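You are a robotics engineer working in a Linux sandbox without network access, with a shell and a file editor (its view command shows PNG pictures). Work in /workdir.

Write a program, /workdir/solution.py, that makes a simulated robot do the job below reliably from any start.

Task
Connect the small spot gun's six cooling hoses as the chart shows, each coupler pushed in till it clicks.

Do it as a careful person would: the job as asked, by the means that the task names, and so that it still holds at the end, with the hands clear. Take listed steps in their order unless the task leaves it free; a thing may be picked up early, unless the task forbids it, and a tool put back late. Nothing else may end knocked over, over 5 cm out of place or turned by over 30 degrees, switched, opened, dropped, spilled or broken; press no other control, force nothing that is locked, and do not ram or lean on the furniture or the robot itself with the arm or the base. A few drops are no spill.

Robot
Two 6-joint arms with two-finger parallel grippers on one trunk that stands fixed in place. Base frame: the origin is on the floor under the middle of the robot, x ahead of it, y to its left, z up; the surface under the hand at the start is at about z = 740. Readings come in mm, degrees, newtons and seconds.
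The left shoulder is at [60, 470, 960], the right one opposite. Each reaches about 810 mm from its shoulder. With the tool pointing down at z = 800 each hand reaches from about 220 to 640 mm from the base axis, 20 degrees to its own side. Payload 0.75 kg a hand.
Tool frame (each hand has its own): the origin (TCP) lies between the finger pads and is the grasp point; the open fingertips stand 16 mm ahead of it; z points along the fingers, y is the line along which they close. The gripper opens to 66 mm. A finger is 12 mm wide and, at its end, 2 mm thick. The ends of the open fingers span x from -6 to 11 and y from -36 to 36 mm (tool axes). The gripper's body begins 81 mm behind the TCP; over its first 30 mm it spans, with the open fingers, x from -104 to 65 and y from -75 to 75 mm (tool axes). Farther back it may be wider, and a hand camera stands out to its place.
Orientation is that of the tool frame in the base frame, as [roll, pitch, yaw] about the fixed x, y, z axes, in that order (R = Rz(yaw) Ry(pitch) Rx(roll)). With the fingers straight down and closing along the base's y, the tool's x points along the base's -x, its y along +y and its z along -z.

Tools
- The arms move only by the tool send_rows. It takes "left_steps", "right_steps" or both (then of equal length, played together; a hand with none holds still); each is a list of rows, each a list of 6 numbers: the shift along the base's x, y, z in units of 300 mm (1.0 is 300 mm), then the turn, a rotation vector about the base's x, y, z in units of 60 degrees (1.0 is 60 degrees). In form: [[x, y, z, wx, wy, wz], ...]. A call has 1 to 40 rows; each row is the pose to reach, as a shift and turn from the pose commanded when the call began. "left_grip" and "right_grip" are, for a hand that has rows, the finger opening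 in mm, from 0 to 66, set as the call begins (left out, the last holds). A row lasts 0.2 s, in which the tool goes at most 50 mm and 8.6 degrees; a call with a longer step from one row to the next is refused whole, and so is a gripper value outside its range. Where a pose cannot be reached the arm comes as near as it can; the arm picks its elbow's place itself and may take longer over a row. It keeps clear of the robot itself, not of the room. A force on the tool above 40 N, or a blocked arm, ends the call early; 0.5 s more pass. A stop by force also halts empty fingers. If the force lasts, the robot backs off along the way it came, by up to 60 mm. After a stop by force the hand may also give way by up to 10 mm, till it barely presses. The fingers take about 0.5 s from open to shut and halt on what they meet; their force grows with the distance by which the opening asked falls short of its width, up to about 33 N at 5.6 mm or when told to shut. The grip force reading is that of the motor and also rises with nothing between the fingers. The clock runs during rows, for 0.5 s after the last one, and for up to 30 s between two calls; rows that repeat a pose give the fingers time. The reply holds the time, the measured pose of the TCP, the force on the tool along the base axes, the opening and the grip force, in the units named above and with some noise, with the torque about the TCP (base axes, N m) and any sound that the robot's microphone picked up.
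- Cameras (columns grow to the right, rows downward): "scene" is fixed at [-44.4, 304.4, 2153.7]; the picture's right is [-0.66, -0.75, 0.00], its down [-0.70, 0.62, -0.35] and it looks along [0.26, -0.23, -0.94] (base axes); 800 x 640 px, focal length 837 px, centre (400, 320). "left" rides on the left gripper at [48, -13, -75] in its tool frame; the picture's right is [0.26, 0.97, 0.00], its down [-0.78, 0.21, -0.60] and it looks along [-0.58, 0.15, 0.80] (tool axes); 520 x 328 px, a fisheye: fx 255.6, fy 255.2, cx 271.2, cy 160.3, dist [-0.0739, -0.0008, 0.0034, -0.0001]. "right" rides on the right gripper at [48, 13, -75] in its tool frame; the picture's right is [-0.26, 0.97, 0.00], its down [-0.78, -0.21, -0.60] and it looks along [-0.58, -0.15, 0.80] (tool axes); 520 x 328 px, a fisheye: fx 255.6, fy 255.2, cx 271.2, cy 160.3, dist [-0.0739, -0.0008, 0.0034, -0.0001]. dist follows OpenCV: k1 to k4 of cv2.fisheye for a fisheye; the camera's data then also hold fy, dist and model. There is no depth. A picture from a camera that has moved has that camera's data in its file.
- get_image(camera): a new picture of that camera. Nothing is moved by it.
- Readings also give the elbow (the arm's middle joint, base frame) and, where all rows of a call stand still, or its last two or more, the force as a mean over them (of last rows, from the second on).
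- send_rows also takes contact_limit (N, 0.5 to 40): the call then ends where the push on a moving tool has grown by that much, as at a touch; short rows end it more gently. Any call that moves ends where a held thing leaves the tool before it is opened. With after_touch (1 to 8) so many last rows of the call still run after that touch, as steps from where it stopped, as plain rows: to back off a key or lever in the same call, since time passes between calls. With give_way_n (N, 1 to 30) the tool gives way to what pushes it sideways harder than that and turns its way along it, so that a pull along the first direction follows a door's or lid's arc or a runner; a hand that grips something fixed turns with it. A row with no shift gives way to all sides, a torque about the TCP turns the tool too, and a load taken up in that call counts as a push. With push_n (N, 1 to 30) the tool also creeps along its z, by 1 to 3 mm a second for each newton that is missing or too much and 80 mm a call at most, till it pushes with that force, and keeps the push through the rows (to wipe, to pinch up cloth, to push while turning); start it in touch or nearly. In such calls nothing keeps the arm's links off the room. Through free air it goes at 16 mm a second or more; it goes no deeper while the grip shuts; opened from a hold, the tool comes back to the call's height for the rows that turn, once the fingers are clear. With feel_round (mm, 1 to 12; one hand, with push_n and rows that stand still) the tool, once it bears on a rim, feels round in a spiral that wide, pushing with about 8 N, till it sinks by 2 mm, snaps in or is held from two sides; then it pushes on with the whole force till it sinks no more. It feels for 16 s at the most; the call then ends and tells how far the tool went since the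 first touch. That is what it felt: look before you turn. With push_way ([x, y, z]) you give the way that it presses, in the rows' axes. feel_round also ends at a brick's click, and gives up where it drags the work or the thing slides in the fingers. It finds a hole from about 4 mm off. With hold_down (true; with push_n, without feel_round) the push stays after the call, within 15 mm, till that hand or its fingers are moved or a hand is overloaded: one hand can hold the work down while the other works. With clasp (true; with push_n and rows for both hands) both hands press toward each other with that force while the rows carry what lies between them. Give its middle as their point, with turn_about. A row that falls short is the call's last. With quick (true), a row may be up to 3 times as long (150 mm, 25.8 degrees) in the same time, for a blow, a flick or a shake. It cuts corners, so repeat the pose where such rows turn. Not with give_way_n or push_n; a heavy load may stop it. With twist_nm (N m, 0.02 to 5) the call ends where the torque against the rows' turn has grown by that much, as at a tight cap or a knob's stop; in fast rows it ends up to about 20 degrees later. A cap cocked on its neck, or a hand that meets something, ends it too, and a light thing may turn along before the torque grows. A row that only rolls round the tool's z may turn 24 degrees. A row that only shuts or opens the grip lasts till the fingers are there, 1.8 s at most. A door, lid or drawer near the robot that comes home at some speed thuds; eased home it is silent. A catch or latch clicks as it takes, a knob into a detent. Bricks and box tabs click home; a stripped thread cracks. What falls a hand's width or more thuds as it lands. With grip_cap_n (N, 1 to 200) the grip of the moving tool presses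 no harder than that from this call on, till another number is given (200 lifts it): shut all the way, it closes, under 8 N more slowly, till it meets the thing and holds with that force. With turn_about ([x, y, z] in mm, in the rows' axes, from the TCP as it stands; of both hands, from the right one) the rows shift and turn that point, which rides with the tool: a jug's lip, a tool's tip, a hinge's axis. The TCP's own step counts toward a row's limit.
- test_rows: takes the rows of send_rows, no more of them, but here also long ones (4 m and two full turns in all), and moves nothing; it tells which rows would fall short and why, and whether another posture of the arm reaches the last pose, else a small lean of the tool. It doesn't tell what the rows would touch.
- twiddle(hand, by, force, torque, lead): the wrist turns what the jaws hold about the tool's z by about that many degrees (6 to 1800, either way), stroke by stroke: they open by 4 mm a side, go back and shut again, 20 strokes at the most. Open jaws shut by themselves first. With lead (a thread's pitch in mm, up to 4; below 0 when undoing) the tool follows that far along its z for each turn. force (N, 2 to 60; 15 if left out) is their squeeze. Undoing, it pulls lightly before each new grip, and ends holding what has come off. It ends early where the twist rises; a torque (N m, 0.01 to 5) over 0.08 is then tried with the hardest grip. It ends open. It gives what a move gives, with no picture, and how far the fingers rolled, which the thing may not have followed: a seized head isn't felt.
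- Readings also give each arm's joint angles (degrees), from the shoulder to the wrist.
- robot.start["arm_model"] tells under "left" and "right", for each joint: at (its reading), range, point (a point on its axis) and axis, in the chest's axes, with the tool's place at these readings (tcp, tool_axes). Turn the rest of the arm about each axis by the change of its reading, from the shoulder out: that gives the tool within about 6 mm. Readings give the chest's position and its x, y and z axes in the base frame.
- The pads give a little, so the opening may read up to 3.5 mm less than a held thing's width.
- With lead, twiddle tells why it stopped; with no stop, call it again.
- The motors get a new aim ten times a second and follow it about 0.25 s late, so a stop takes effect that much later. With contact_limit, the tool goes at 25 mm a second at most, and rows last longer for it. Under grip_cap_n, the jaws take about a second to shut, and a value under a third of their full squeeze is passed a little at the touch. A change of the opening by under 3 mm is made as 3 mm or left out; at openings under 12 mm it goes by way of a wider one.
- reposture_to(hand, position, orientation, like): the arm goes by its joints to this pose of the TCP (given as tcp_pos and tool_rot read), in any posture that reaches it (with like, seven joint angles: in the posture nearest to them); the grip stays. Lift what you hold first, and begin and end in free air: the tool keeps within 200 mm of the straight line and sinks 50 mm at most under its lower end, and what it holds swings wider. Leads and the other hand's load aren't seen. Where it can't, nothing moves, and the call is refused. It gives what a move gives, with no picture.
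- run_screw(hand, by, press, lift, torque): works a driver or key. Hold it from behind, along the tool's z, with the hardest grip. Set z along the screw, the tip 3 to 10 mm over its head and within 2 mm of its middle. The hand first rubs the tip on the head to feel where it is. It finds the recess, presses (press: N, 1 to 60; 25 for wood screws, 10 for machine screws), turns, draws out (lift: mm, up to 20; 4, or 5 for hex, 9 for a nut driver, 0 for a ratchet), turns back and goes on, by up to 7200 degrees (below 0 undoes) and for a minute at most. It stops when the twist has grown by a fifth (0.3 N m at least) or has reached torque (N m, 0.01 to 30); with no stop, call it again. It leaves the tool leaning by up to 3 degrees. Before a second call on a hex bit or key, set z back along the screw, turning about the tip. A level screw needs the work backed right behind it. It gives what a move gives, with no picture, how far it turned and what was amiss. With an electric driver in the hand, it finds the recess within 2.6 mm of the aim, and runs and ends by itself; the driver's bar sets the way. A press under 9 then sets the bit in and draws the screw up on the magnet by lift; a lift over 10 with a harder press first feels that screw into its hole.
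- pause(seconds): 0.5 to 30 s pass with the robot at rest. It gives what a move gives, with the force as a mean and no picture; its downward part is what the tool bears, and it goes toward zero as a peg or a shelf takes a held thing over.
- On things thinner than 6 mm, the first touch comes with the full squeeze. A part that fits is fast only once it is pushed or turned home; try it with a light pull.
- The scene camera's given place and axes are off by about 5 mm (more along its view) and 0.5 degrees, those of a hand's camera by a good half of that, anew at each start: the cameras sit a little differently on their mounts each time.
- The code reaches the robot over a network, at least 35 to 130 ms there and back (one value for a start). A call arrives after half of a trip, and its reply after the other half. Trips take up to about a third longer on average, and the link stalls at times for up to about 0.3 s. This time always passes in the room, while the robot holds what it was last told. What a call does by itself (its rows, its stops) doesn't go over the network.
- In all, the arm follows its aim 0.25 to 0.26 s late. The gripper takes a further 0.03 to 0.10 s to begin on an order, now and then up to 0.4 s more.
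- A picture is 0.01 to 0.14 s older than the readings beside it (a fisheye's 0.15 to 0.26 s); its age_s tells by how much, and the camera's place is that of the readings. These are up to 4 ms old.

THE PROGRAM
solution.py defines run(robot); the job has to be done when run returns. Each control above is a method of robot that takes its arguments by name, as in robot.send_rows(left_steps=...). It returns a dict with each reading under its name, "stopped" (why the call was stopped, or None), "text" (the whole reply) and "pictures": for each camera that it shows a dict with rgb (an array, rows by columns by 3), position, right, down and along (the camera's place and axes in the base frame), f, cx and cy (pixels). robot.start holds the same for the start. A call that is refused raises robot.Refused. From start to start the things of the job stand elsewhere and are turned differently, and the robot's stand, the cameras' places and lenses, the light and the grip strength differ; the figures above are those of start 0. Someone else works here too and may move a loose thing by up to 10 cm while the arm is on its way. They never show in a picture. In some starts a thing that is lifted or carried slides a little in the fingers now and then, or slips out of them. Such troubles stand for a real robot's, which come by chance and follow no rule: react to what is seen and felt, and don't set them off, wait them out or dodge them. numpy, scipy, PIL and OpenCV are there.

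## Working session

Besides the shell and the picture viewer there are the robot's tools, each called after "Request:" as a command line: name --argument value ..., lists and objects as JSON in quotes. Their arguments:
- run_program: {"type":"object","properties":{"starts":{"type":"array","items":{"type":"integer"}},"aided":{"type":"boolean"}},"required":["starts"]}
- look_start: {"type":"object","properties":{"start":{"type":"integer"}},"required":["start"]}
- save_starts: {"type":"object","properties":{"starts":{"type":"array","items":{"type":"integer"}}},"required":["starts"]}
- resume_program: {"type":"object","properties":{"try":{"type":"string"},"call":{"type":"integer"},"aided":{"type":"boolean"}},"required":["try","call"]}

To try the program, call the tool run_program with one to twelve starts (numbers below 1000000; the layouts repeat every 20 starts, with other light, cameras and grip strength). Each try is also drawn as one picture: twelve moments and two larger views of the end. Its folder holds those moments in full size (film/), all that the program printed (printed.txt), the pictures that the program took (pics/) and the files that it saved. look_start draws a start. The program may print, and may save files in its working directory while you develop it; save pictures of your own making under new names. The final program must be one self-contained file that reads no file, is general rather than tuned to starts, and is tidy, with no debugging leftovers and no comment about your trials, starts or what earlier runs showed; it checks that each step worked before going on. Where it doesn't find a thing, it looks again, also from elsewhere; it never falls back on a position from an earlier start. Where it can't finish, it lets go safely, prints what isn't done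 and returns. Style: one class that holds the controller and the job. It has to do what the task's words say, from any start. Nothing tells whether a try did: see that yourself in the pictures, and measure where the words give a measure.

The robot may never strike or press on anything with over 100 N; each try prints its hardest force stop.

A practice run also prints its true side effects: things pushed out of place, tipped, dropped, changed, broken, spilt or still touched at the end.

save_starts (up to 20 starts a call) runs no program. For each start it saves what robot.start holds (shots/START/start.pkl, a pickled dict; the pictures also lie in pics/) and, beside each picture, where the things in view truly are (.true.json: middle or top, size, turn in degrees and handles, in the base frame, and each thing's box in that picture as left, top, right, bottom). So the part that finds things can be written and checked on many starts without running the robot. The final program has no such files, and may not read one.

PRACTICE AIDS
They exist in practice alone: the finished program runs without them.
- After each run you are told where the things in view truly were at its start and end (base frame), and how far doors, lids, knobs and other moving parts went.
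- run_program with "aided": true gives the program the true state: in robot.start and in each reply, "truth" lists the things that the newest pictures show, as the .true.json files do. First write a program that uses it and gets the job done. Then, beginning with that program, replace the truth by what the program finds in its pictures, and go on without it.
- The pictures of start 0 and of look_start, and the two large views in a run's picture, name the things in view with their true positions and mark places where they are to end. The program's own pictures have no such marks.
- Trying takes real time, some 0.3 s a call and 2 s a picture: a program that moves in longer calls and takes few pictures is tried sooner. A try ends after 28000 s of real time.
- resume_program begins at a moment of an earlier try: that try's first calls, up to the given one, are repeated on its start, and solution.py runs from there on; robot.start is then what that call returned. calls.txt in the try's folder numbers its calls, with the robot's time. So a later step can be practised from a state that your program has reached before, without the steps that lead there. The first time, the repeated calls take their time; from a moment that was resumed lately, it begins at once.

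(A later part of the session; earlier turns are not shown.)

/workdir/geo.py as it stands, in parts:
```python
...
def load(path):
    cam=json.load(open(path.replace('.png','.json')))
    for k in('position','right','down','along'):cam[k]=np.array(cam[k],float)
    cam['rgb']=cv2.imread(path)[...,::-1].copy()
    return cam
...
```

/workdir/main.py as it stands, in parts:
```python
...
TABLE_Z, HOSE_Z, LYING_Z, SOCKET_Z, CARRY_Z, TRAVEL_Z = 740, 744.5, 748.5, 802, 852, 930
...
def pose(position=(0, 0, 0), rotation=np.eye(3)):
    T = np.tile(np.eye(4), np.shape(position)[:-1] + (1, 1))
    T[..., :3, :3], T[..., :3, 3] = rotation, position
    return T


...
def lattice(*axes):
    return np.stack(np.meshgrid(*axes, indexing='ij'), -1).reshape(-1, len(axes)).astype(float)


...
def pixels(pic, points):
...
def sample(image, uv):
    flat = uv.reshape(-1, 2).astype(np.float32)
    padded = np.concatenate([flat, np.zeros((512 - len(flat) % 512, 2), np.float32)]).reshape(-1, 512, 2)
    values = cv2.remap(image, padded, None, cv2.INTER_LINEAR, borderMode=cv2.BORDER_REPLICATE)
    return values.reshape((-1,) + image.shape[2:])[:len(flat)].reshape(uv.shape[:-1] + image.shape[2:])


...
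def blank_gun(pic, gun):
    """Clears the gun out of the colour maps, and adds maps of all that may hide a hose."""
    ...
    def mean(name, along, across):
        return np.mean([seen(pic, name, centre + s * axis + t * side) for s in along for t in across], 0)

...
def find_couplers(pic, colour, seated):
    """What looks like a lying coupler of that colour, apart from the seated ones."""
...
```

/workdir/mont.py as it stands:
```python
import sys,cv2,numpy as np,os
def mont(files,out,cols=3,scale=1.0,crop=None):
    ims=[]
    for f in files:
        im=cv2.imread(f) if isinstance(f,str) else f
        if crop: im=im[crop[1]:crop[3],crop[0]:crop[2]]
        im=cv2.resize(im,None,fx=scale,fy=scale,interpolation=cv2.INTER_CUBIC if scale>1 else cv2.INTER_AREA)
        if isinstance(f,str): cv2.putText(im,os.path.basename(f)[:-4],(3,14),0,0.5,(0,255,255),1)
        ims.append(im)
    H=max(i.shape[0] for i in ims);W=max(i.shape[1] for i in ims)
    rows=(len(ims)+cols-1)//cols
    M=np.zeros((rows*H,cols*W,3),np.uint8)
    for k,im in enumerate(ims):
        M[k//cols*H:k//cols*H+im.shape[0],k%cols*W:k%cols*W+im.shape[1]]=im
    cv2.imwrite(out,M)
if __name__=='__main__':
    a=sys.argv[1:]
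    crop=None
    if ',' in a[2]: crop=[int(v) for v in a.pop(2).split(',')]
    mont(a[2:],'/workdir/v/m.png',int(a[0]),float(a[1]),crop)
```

View /workdir/v/m.png

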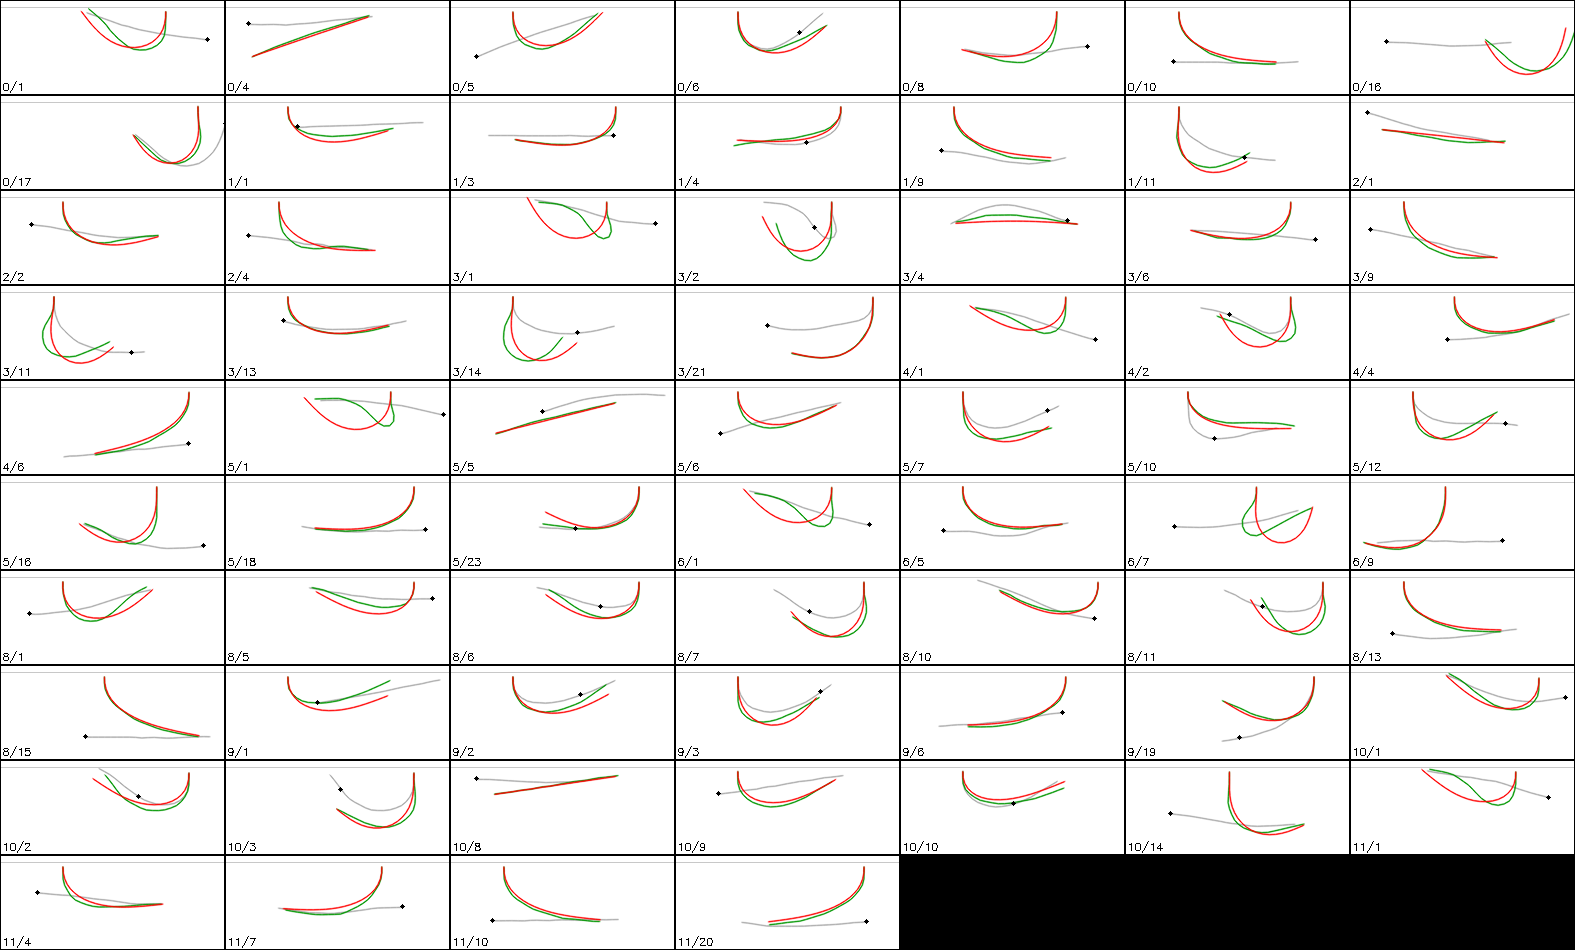

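```bash
cd /workdir; cat > sim2.py <<'E'
import pickle,numpy as np,cv2,sys,time
from numpy.linalg import norm
from main import unit,heading,bearing,lattice
LINKS=20
def dragged(shapes,node,way,anchored,released,SP=540,steps=4,iters=3,damp=.02,shrink=1,settle=4):
    count=len(shapes);rows=np.arange(count);links=np.diff(shapes,axis=1)
    angles=np.unwrap(np.arctan2(links[...,1],links[...,0]));state=np.column_stack([shapes[:,0],angles])
    marks=np.column_stack([np.zeros(count,int),np.full(count,LINKS),node])
    levers=shrink*norm(links,axis=-1)[:,None]*(marks[...,None]>np.arange(LINKS))
    bends=np.diff(np.eye(LINKS+2)[2:],axis=0);K=SP*bends.T@bends
    link=2+np.minimum(node,LINKS-1);rest=state.copy()
    def places(s): return s[:,None,:2]+levers@np.stack([np.cos(s[:,2:]),np.sin(s[:,2:])],-1)
    legs=[(a+(b-a)*t,1) for a,b in zip(way,way[1:]) for t in np.arange(1,steps+1)/steps]+[(way[-1],0)]*settle
    for aim,held in legs:
        held=np.maximum(held,~released)
        goal=places(state);goal[:,2]=aim[:,:2]
        turned=rest.copy();turned[rows,link]+=np.radians(aim[:,2])
        clamp=np.zeros_like(state);clamp[rows,link]=100*SP*held;clamp[:,2]+=100*SP*anchored
        slid=np.full((count,3),10.)
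        for _ in range(iters):
            weight=1/np.maximum(slid,.1);weight[:,2]=10*held;weight[:,0]+=10*anchored
            J=np.concatenate([np.tile(np.eye(2),(count,3,1,1)),levers[:,:,None]*np.stack([-np.sin(state[:,2:]),np.cos(state[:,2:])],1)[:,None]],-1).reshape(count,6,-1)
            JW=J.transpose(0,2,1)*np.repeat(weight,2,1)[:,None]
            pull=JW@(goal-places(state)).reshape(count,6,1)+(clamp*(turned-state)-state@K)[...,None]
            state=state+np.linalg.solve(JW@J+K+(clamp+damp*SP*(np.arange(22)>1))[:,None]*np.eye(LINKS+2),pull)[...,0]
            slid=norm(places(state)-goal,axis=-1)
    st=shrink*norm(links,axis=-1)[...,None]*np.stack([np.cos(state[:,2:]),np.sin(state[:,2:])],-1)
    return np.concatenate([state[:,None,:2],st],1).cumsum(1)
M=[m for m in pickle.load(open('/workdir/tmp/moves.pkl','rb')) if not(m['anchored'] and m['plug']) and (m['s'],m['c']) not in((1,6),(10,5),(10,6))]
P0=np.array([m['P0'] for m in M]);P1=np.array([m['P1'] for m in M]);an=np.array([m['anchored'] for m in M]);li=np.array([m['i'] for m in M]);way=np.array([m['way'] for m in M]);stay=np.array([m['plug'] for m in M])
b=np.arange(len(M));way[:,:,:2]+=P0[b,li][:,None]-way[:,:1,:2];w=way[...,[0,1,3]]
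way=np.stack([w[:,0],w[:,2],w[:,3]-np.where(stay[:,None],[38,0,0],0),w[:,3]])
free=np.where(~an&(li==20),0,20)
def errs(**k):
    P=dragged(P0,li,way,an,~stay,**k);return P,norm(P-P1,axis=-1)[b,free],norm(P-P1,axis=-1).mean(1)
if __name__=='__main__':
    R=[]
    for SP in (250,350,450,550,700):
      for steps,iters in ((3,3),(4,4),(6,4),(8,8)):
        for damp in (.01,.1,.5):
          for shrink in (1,.985):
            k=dict(SP=SP,steps=steps,iters=iters,damp=damp,shrink=shrink);t=time.time();P,e,m=errs(**k)
            R.append((np.log1p(e/15).mean()+np.log1p(m/10).mean(),k,np.percentile(e,[25,50,75,90]).round(),np.percentile(m,[50,90]).round(),round(time.time()-t,3)))
    R.sort(key=lambda r:r[0])
    for r in R[:14]: print(r)
    pickle.dump((0,errs(**R[0][1])[0]),open('/workdir/tmp/simfit.pkl','wb'))
E
OMP_NUM_THREADS=1 python3 sim2.py
```

```text
(np.float64(1.7303340463064463), {'SP': 550, 'steps': 8, 'iters': 8, 'damp': 0.01, 'shrink': 0.985}, array([10., 16., 24., 37.]), array([15., 33.]), 0.135)
(np.float64(1.7376095580697386), {'SP': 550, 'steps': 8, 'iters': 8, 'damp': 0.1, 'shrink': 0.985}, array([10., 17., 23., 37.]), array([14., 33.]), 0.142)
(np.float64(1.754264441515783), {'SP': 550, 'steps': 6, 'iters': 4, 'damp': 0.01, 'shrink': 0.985}, array([ 8., 15., 27., 45.]), array([14., 35.]), 0.054)
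(np.float64(1.764340600994045), {'SP': 450, 'steps': 6, 'iters': 4, 'damp': 0.01, 'shrink': 0.985}, array([10., 16., 23., 37.]), array([14., 35.]), 0.059)
(np.float64(1.7671126397332562), {'SP': 450, 'steps': 8, 'iters': 8, 'damp': 0.1, 'shrink': 0.985}, array([10., 18., 23., 36.]), array([16., 34.]), 0.137)
(np.float64(1.7743911675119124), {'SP': 450, 'steps': 8, 'iters': 8, 'damp': 0.01, 'shrink': 0.985}, array([10., 17., 23., 37.]), array([16., 34.]), 0.138)
(np.float64(1.7757897711557284), {'SP': 550, 'steps': 4, 'iters': 4, 'damp': 0.01, 'shrink': 0.985}, array([ 9., 16., 26., 43.]), array([14., 35.]), 0.038)
(np.float64(1.7822952425602474), {'SP': 700, 'steps': 8, 'iters': 8, 'damp': 0.01, 'shrink': 0.985}, array([ 9., 14., 27., 58.]), array([14., 42.]), 0.131)
(np.float64(1.7840964139030795), {'SP': 450, 'steps': 4, 'iters': 4, 'damp': 0.01, 'shrink': 0.985}, array([11., 17., 23., 36.]), array([14., 35.]), 0.038)
(np.float64(1.7842742163710619), {'SP': 550, 'steps': 6, 'iters': 4, 'damp': 0.1, 'shrink': 0.985}, array([ 9., 16., 30., 46.]), array([14., 36.]), 0.054)
(np.float64(1.7910032940670157), {'SP': 450, 'steps': 6, 'iters': 4, 'damp': 0.1, 'shrink': 0.985}, array([11., 18., 27., 39.]), array([14., 35.]), 0.056)
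(np.float64(1.8083548890103138), {'SP': 700, 'steps': 8, 'iters': 8, 'damp': 0.1, 'shrink': 0.985}, array([ 9., 15., 28., 59.]), array([14., 42.]), 0.131)
(np.float64(1.8148267907693594), {'SP': 700, 'steps': 4, 'iters': 4, 'damp': 0.01, 'shrink': 0.985}, array([ 8., 15., 33., 57.]), array([14., 41.]), 0.038)
(np.float64(1.8157661359915673), {'SP': 350, 'steps': 6, 'iters': 4, 'damp': 0.01, 'shrink': 0.985}, array([11., 19., 24., 35.]), array([16., 35.]), 0.057)
```

```bash
cd /workdir; cat > t19.py <<'E'
import pickle,numpy as np
from scipy.spatial.distance import cdist
for s in range(12):
    TR=pickle.load(open(f'tmp/tr{s}.pkl','rb'));o=[]
    for c,t in enumerate(TR,1):
        H=t['hoses'];f=''
        if len(H)<6:f+='m'
        f+='n'*sum(len(h[2])<2 for h in H)
        f+='o'*sum((cdist(a[1][:,:2],b[1][:,:2]).min(1)<4).mean()>.35 for i,a in enumerate(H) for b in H[:i] if a[0]==b[0])
        if f:o.append(f'{c}{f}')
    print(s,' '.join(o))
E
python3 t19.py
```

```text
0 
1 2o 3nn 4nn 5nn 6n 7nn 8n 9n 12n 13n 14n 15n 16n 17n 18n 19n 20n 21n 22n 23n 24n 25n
2 3n 6n 7n 8n 9n 10n 11n 12n 13n 14n 15n 16n 17n 18n 23n
3 7o 8o 15n 19n
4 7n 8n 9n 10n 11n 12n 13n 14n 15n 16n 17n 18n 19n 20n 21n 22n 23n 24n 25n
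5 3n 7n 25no
6 3n 5o 6o 21n
7 1nno 2nnno 3nno 4nno 5nno 6nno 7nno 8nno 9nno 10nno 11nno 12nno 13nno 14nno 15nno 16nno 17nnno 18nno 19nno 20nno 21nno 22nno 23nno 24nno 25nno
8 1no 2no 6n 7n 9n 14nno
9 1n 6nno 7nno 8nno 9nnnoo 10nnnoo 11nnnoo 12nnnoo 13nnnoo 14nnnoo 15nnnoo 16nnnoo 17nnnoo 18nnnoo 19nnnoo 20nno 21nno 22nn 23mn 24mn 25m
10 4n 7n 8n 9n 10n 11n 12mn
11 11n 12nn 13nn 14nn 15nn 16nn 17nn 18nn 20n 21n 22n 23n 24n 25n
```

```bash
cd /workdir; python3 mont.py 2 1 runs/018_start{1/top02,1/top04,2/top03,3/top07,3/top15,6/top05,8/top01,8/top14,10/top08,11/top12}.jpg
```

```text
(no output)
```

View /workdir/v/m.png

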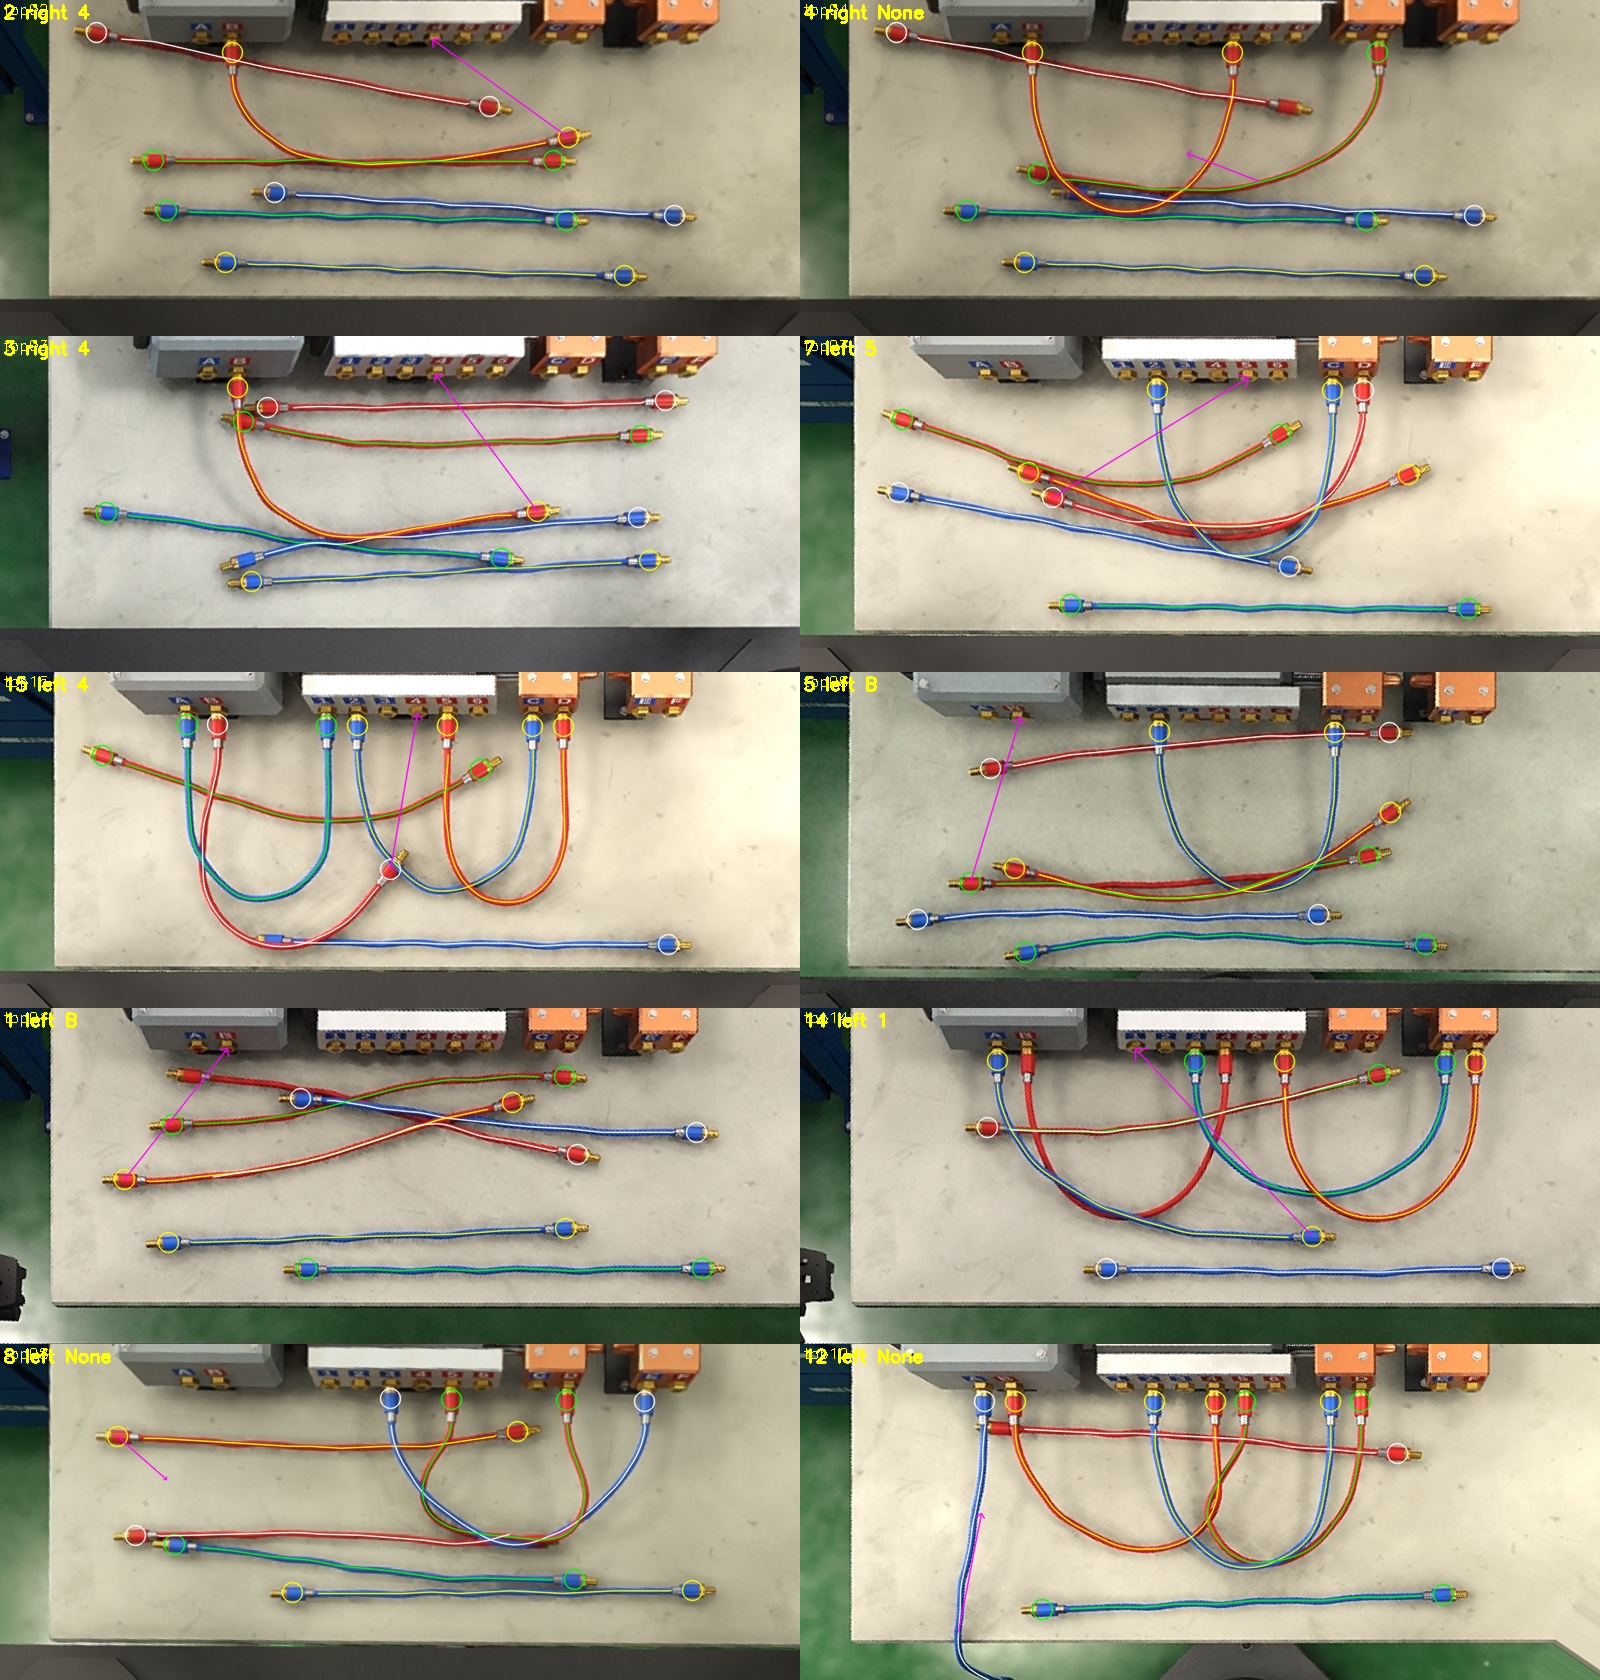

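```bash
cd /workdir; cat > t20.py <<'E'
import pickle,sys,numpy as np,cv2
from main import *
from geo import load
from mont import mont
ims=[]
for s,c in ((7,1),(9,7),(10,1),(4,1)):
    t=pickle.load(open(f'tmp/tr{s}.pkl','rb'))[c-1];p=load(t['pic']);g=t['gun'];blank_gun(p,g)
    S=1.2;xs=g[0,3]+80-np.arange(int(170*S))/S;ys=g[1,3]+340-np.arange(int(860*S))/S
    uv=pixels(p,lattice(xs,ys,[LYING_Z])).reshape(len(xs),len(ys),2)
    ims.append(sample(p['rgb'],uv)[...,::-1].copy())
    m=p['maps'];o=np.dstack([np.maximum(sample(m['blue'],uv),.3*sample(m['over red'],uv)),np.maximum(sample(m['brass'],uv),.3*sample(m['over red'],uv)),np.maximum(sample(m['red'],uv),sample(m['brass'],uv))])
    ims.append((255*o).astype(np.uint8))
    print([(e.pose[:2,3].round(),round(e.score,2)) for e in find_couplers(p,'red',[])])
mont(ims,'v/m.png',1,1)
E
python3 t20.py | cut -c1-600
```

```text
[(array([ 328., -142.]), np.float32(0.95)), (array([ 462., -236.]), np.float32(0.91)), (array([356., 346.]), np.float32(0.92)), (array([476., 264.]), np.float32(0.83)), (array([ 528., -378.]), np.float32(0.7)), (array([488., 121.]), np.float32(0.7)), (array([476., 152.]), np.float32(0.43))]
[(array([270., 202.]), np.float32(0.89)), (array([416., 358.]), np.float32(0.9)), (array([ 467., -136.]), np.float32(0.78)), (array([484., -12.]), np.float32(0.65)), (array([ 482., -194.]), np.float32(0.62)), (array([484., 236.]), np.float32(0.64))]
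[(array([458., -38.]), np.float32(0.88)), (array([378., 460.]), np.float32(0.83)), (array([464., 224.]), np.float32(0.88)), (array([ 506., -275.]), np.float32(0.79)), (array([452., 463.]), np.float32(0.8)), (array([414., -37.]), np.float32(0.65)), (array([471., 214.]), np.float32(0.53)), (array([472., 192.]), np.float32(0.44))]
[(array([435., 180.]), np.float32(0.92)), (array([ 404., -205.]), np.float32(0.95)), (array([ 305., -302.]), np.float32(0.89)), (array([416., -96.]), np.float32(0.92)), (array([319., 288.]), np.float32(0.95)), (array([530., 392.]), np.float32(0.71)), (array([ 392., -118.]), np.float32(0.51))]
```

View /workdir/v/m.png

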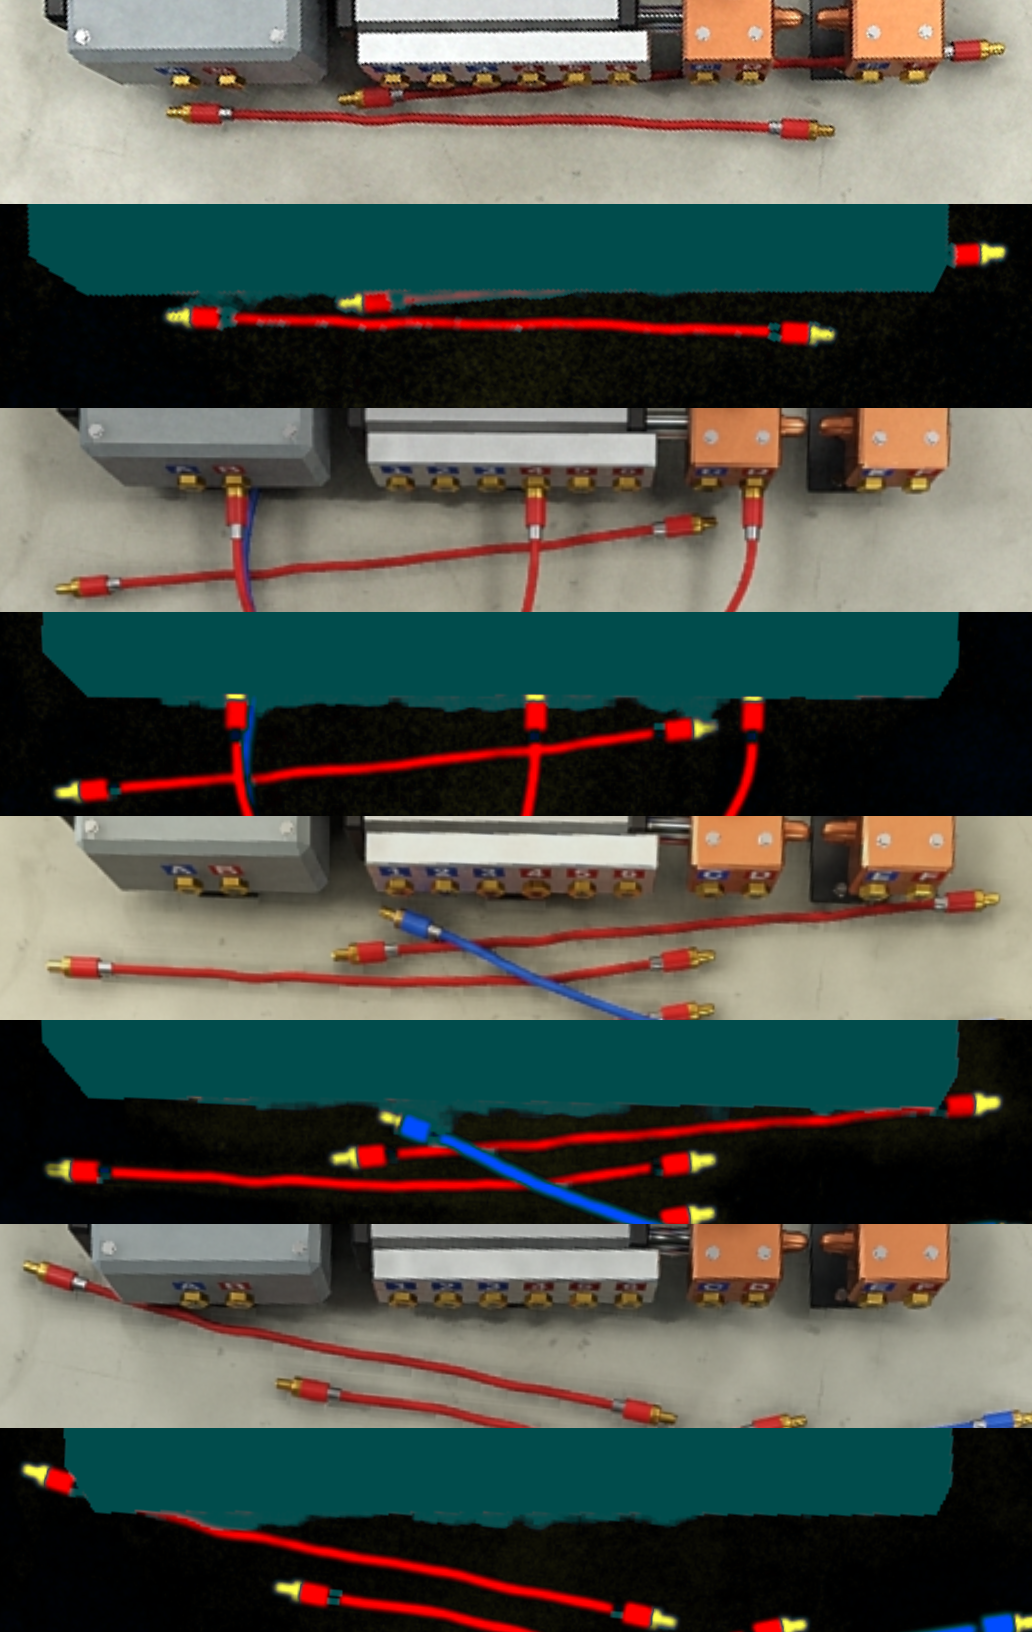

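```bash
cd /workdir; python3 mont.py 3 1 runs/018_start7/pics/0[012]*_{left,right}.png; ls runs/018_start7/pics/0[012]*.png
```

```text
runs/018_start7/pics/000_left.png
runs/018_start7/pics/000_right.png
runs/018_start7/pics/000_scene.png
runs/018_start7/pics/004_scene.png
runs/018_start7/pics/008_left.png
runs/018_start7/pics/011_left.png
runs/018_start7/pics/014_left.png
runs/018_start7/pics/020_right.png
runs/018_start7/pics/023_right.png
runs/018_start7/pics/026_right.png
runs/018_start7/pics/029_scene.png
```

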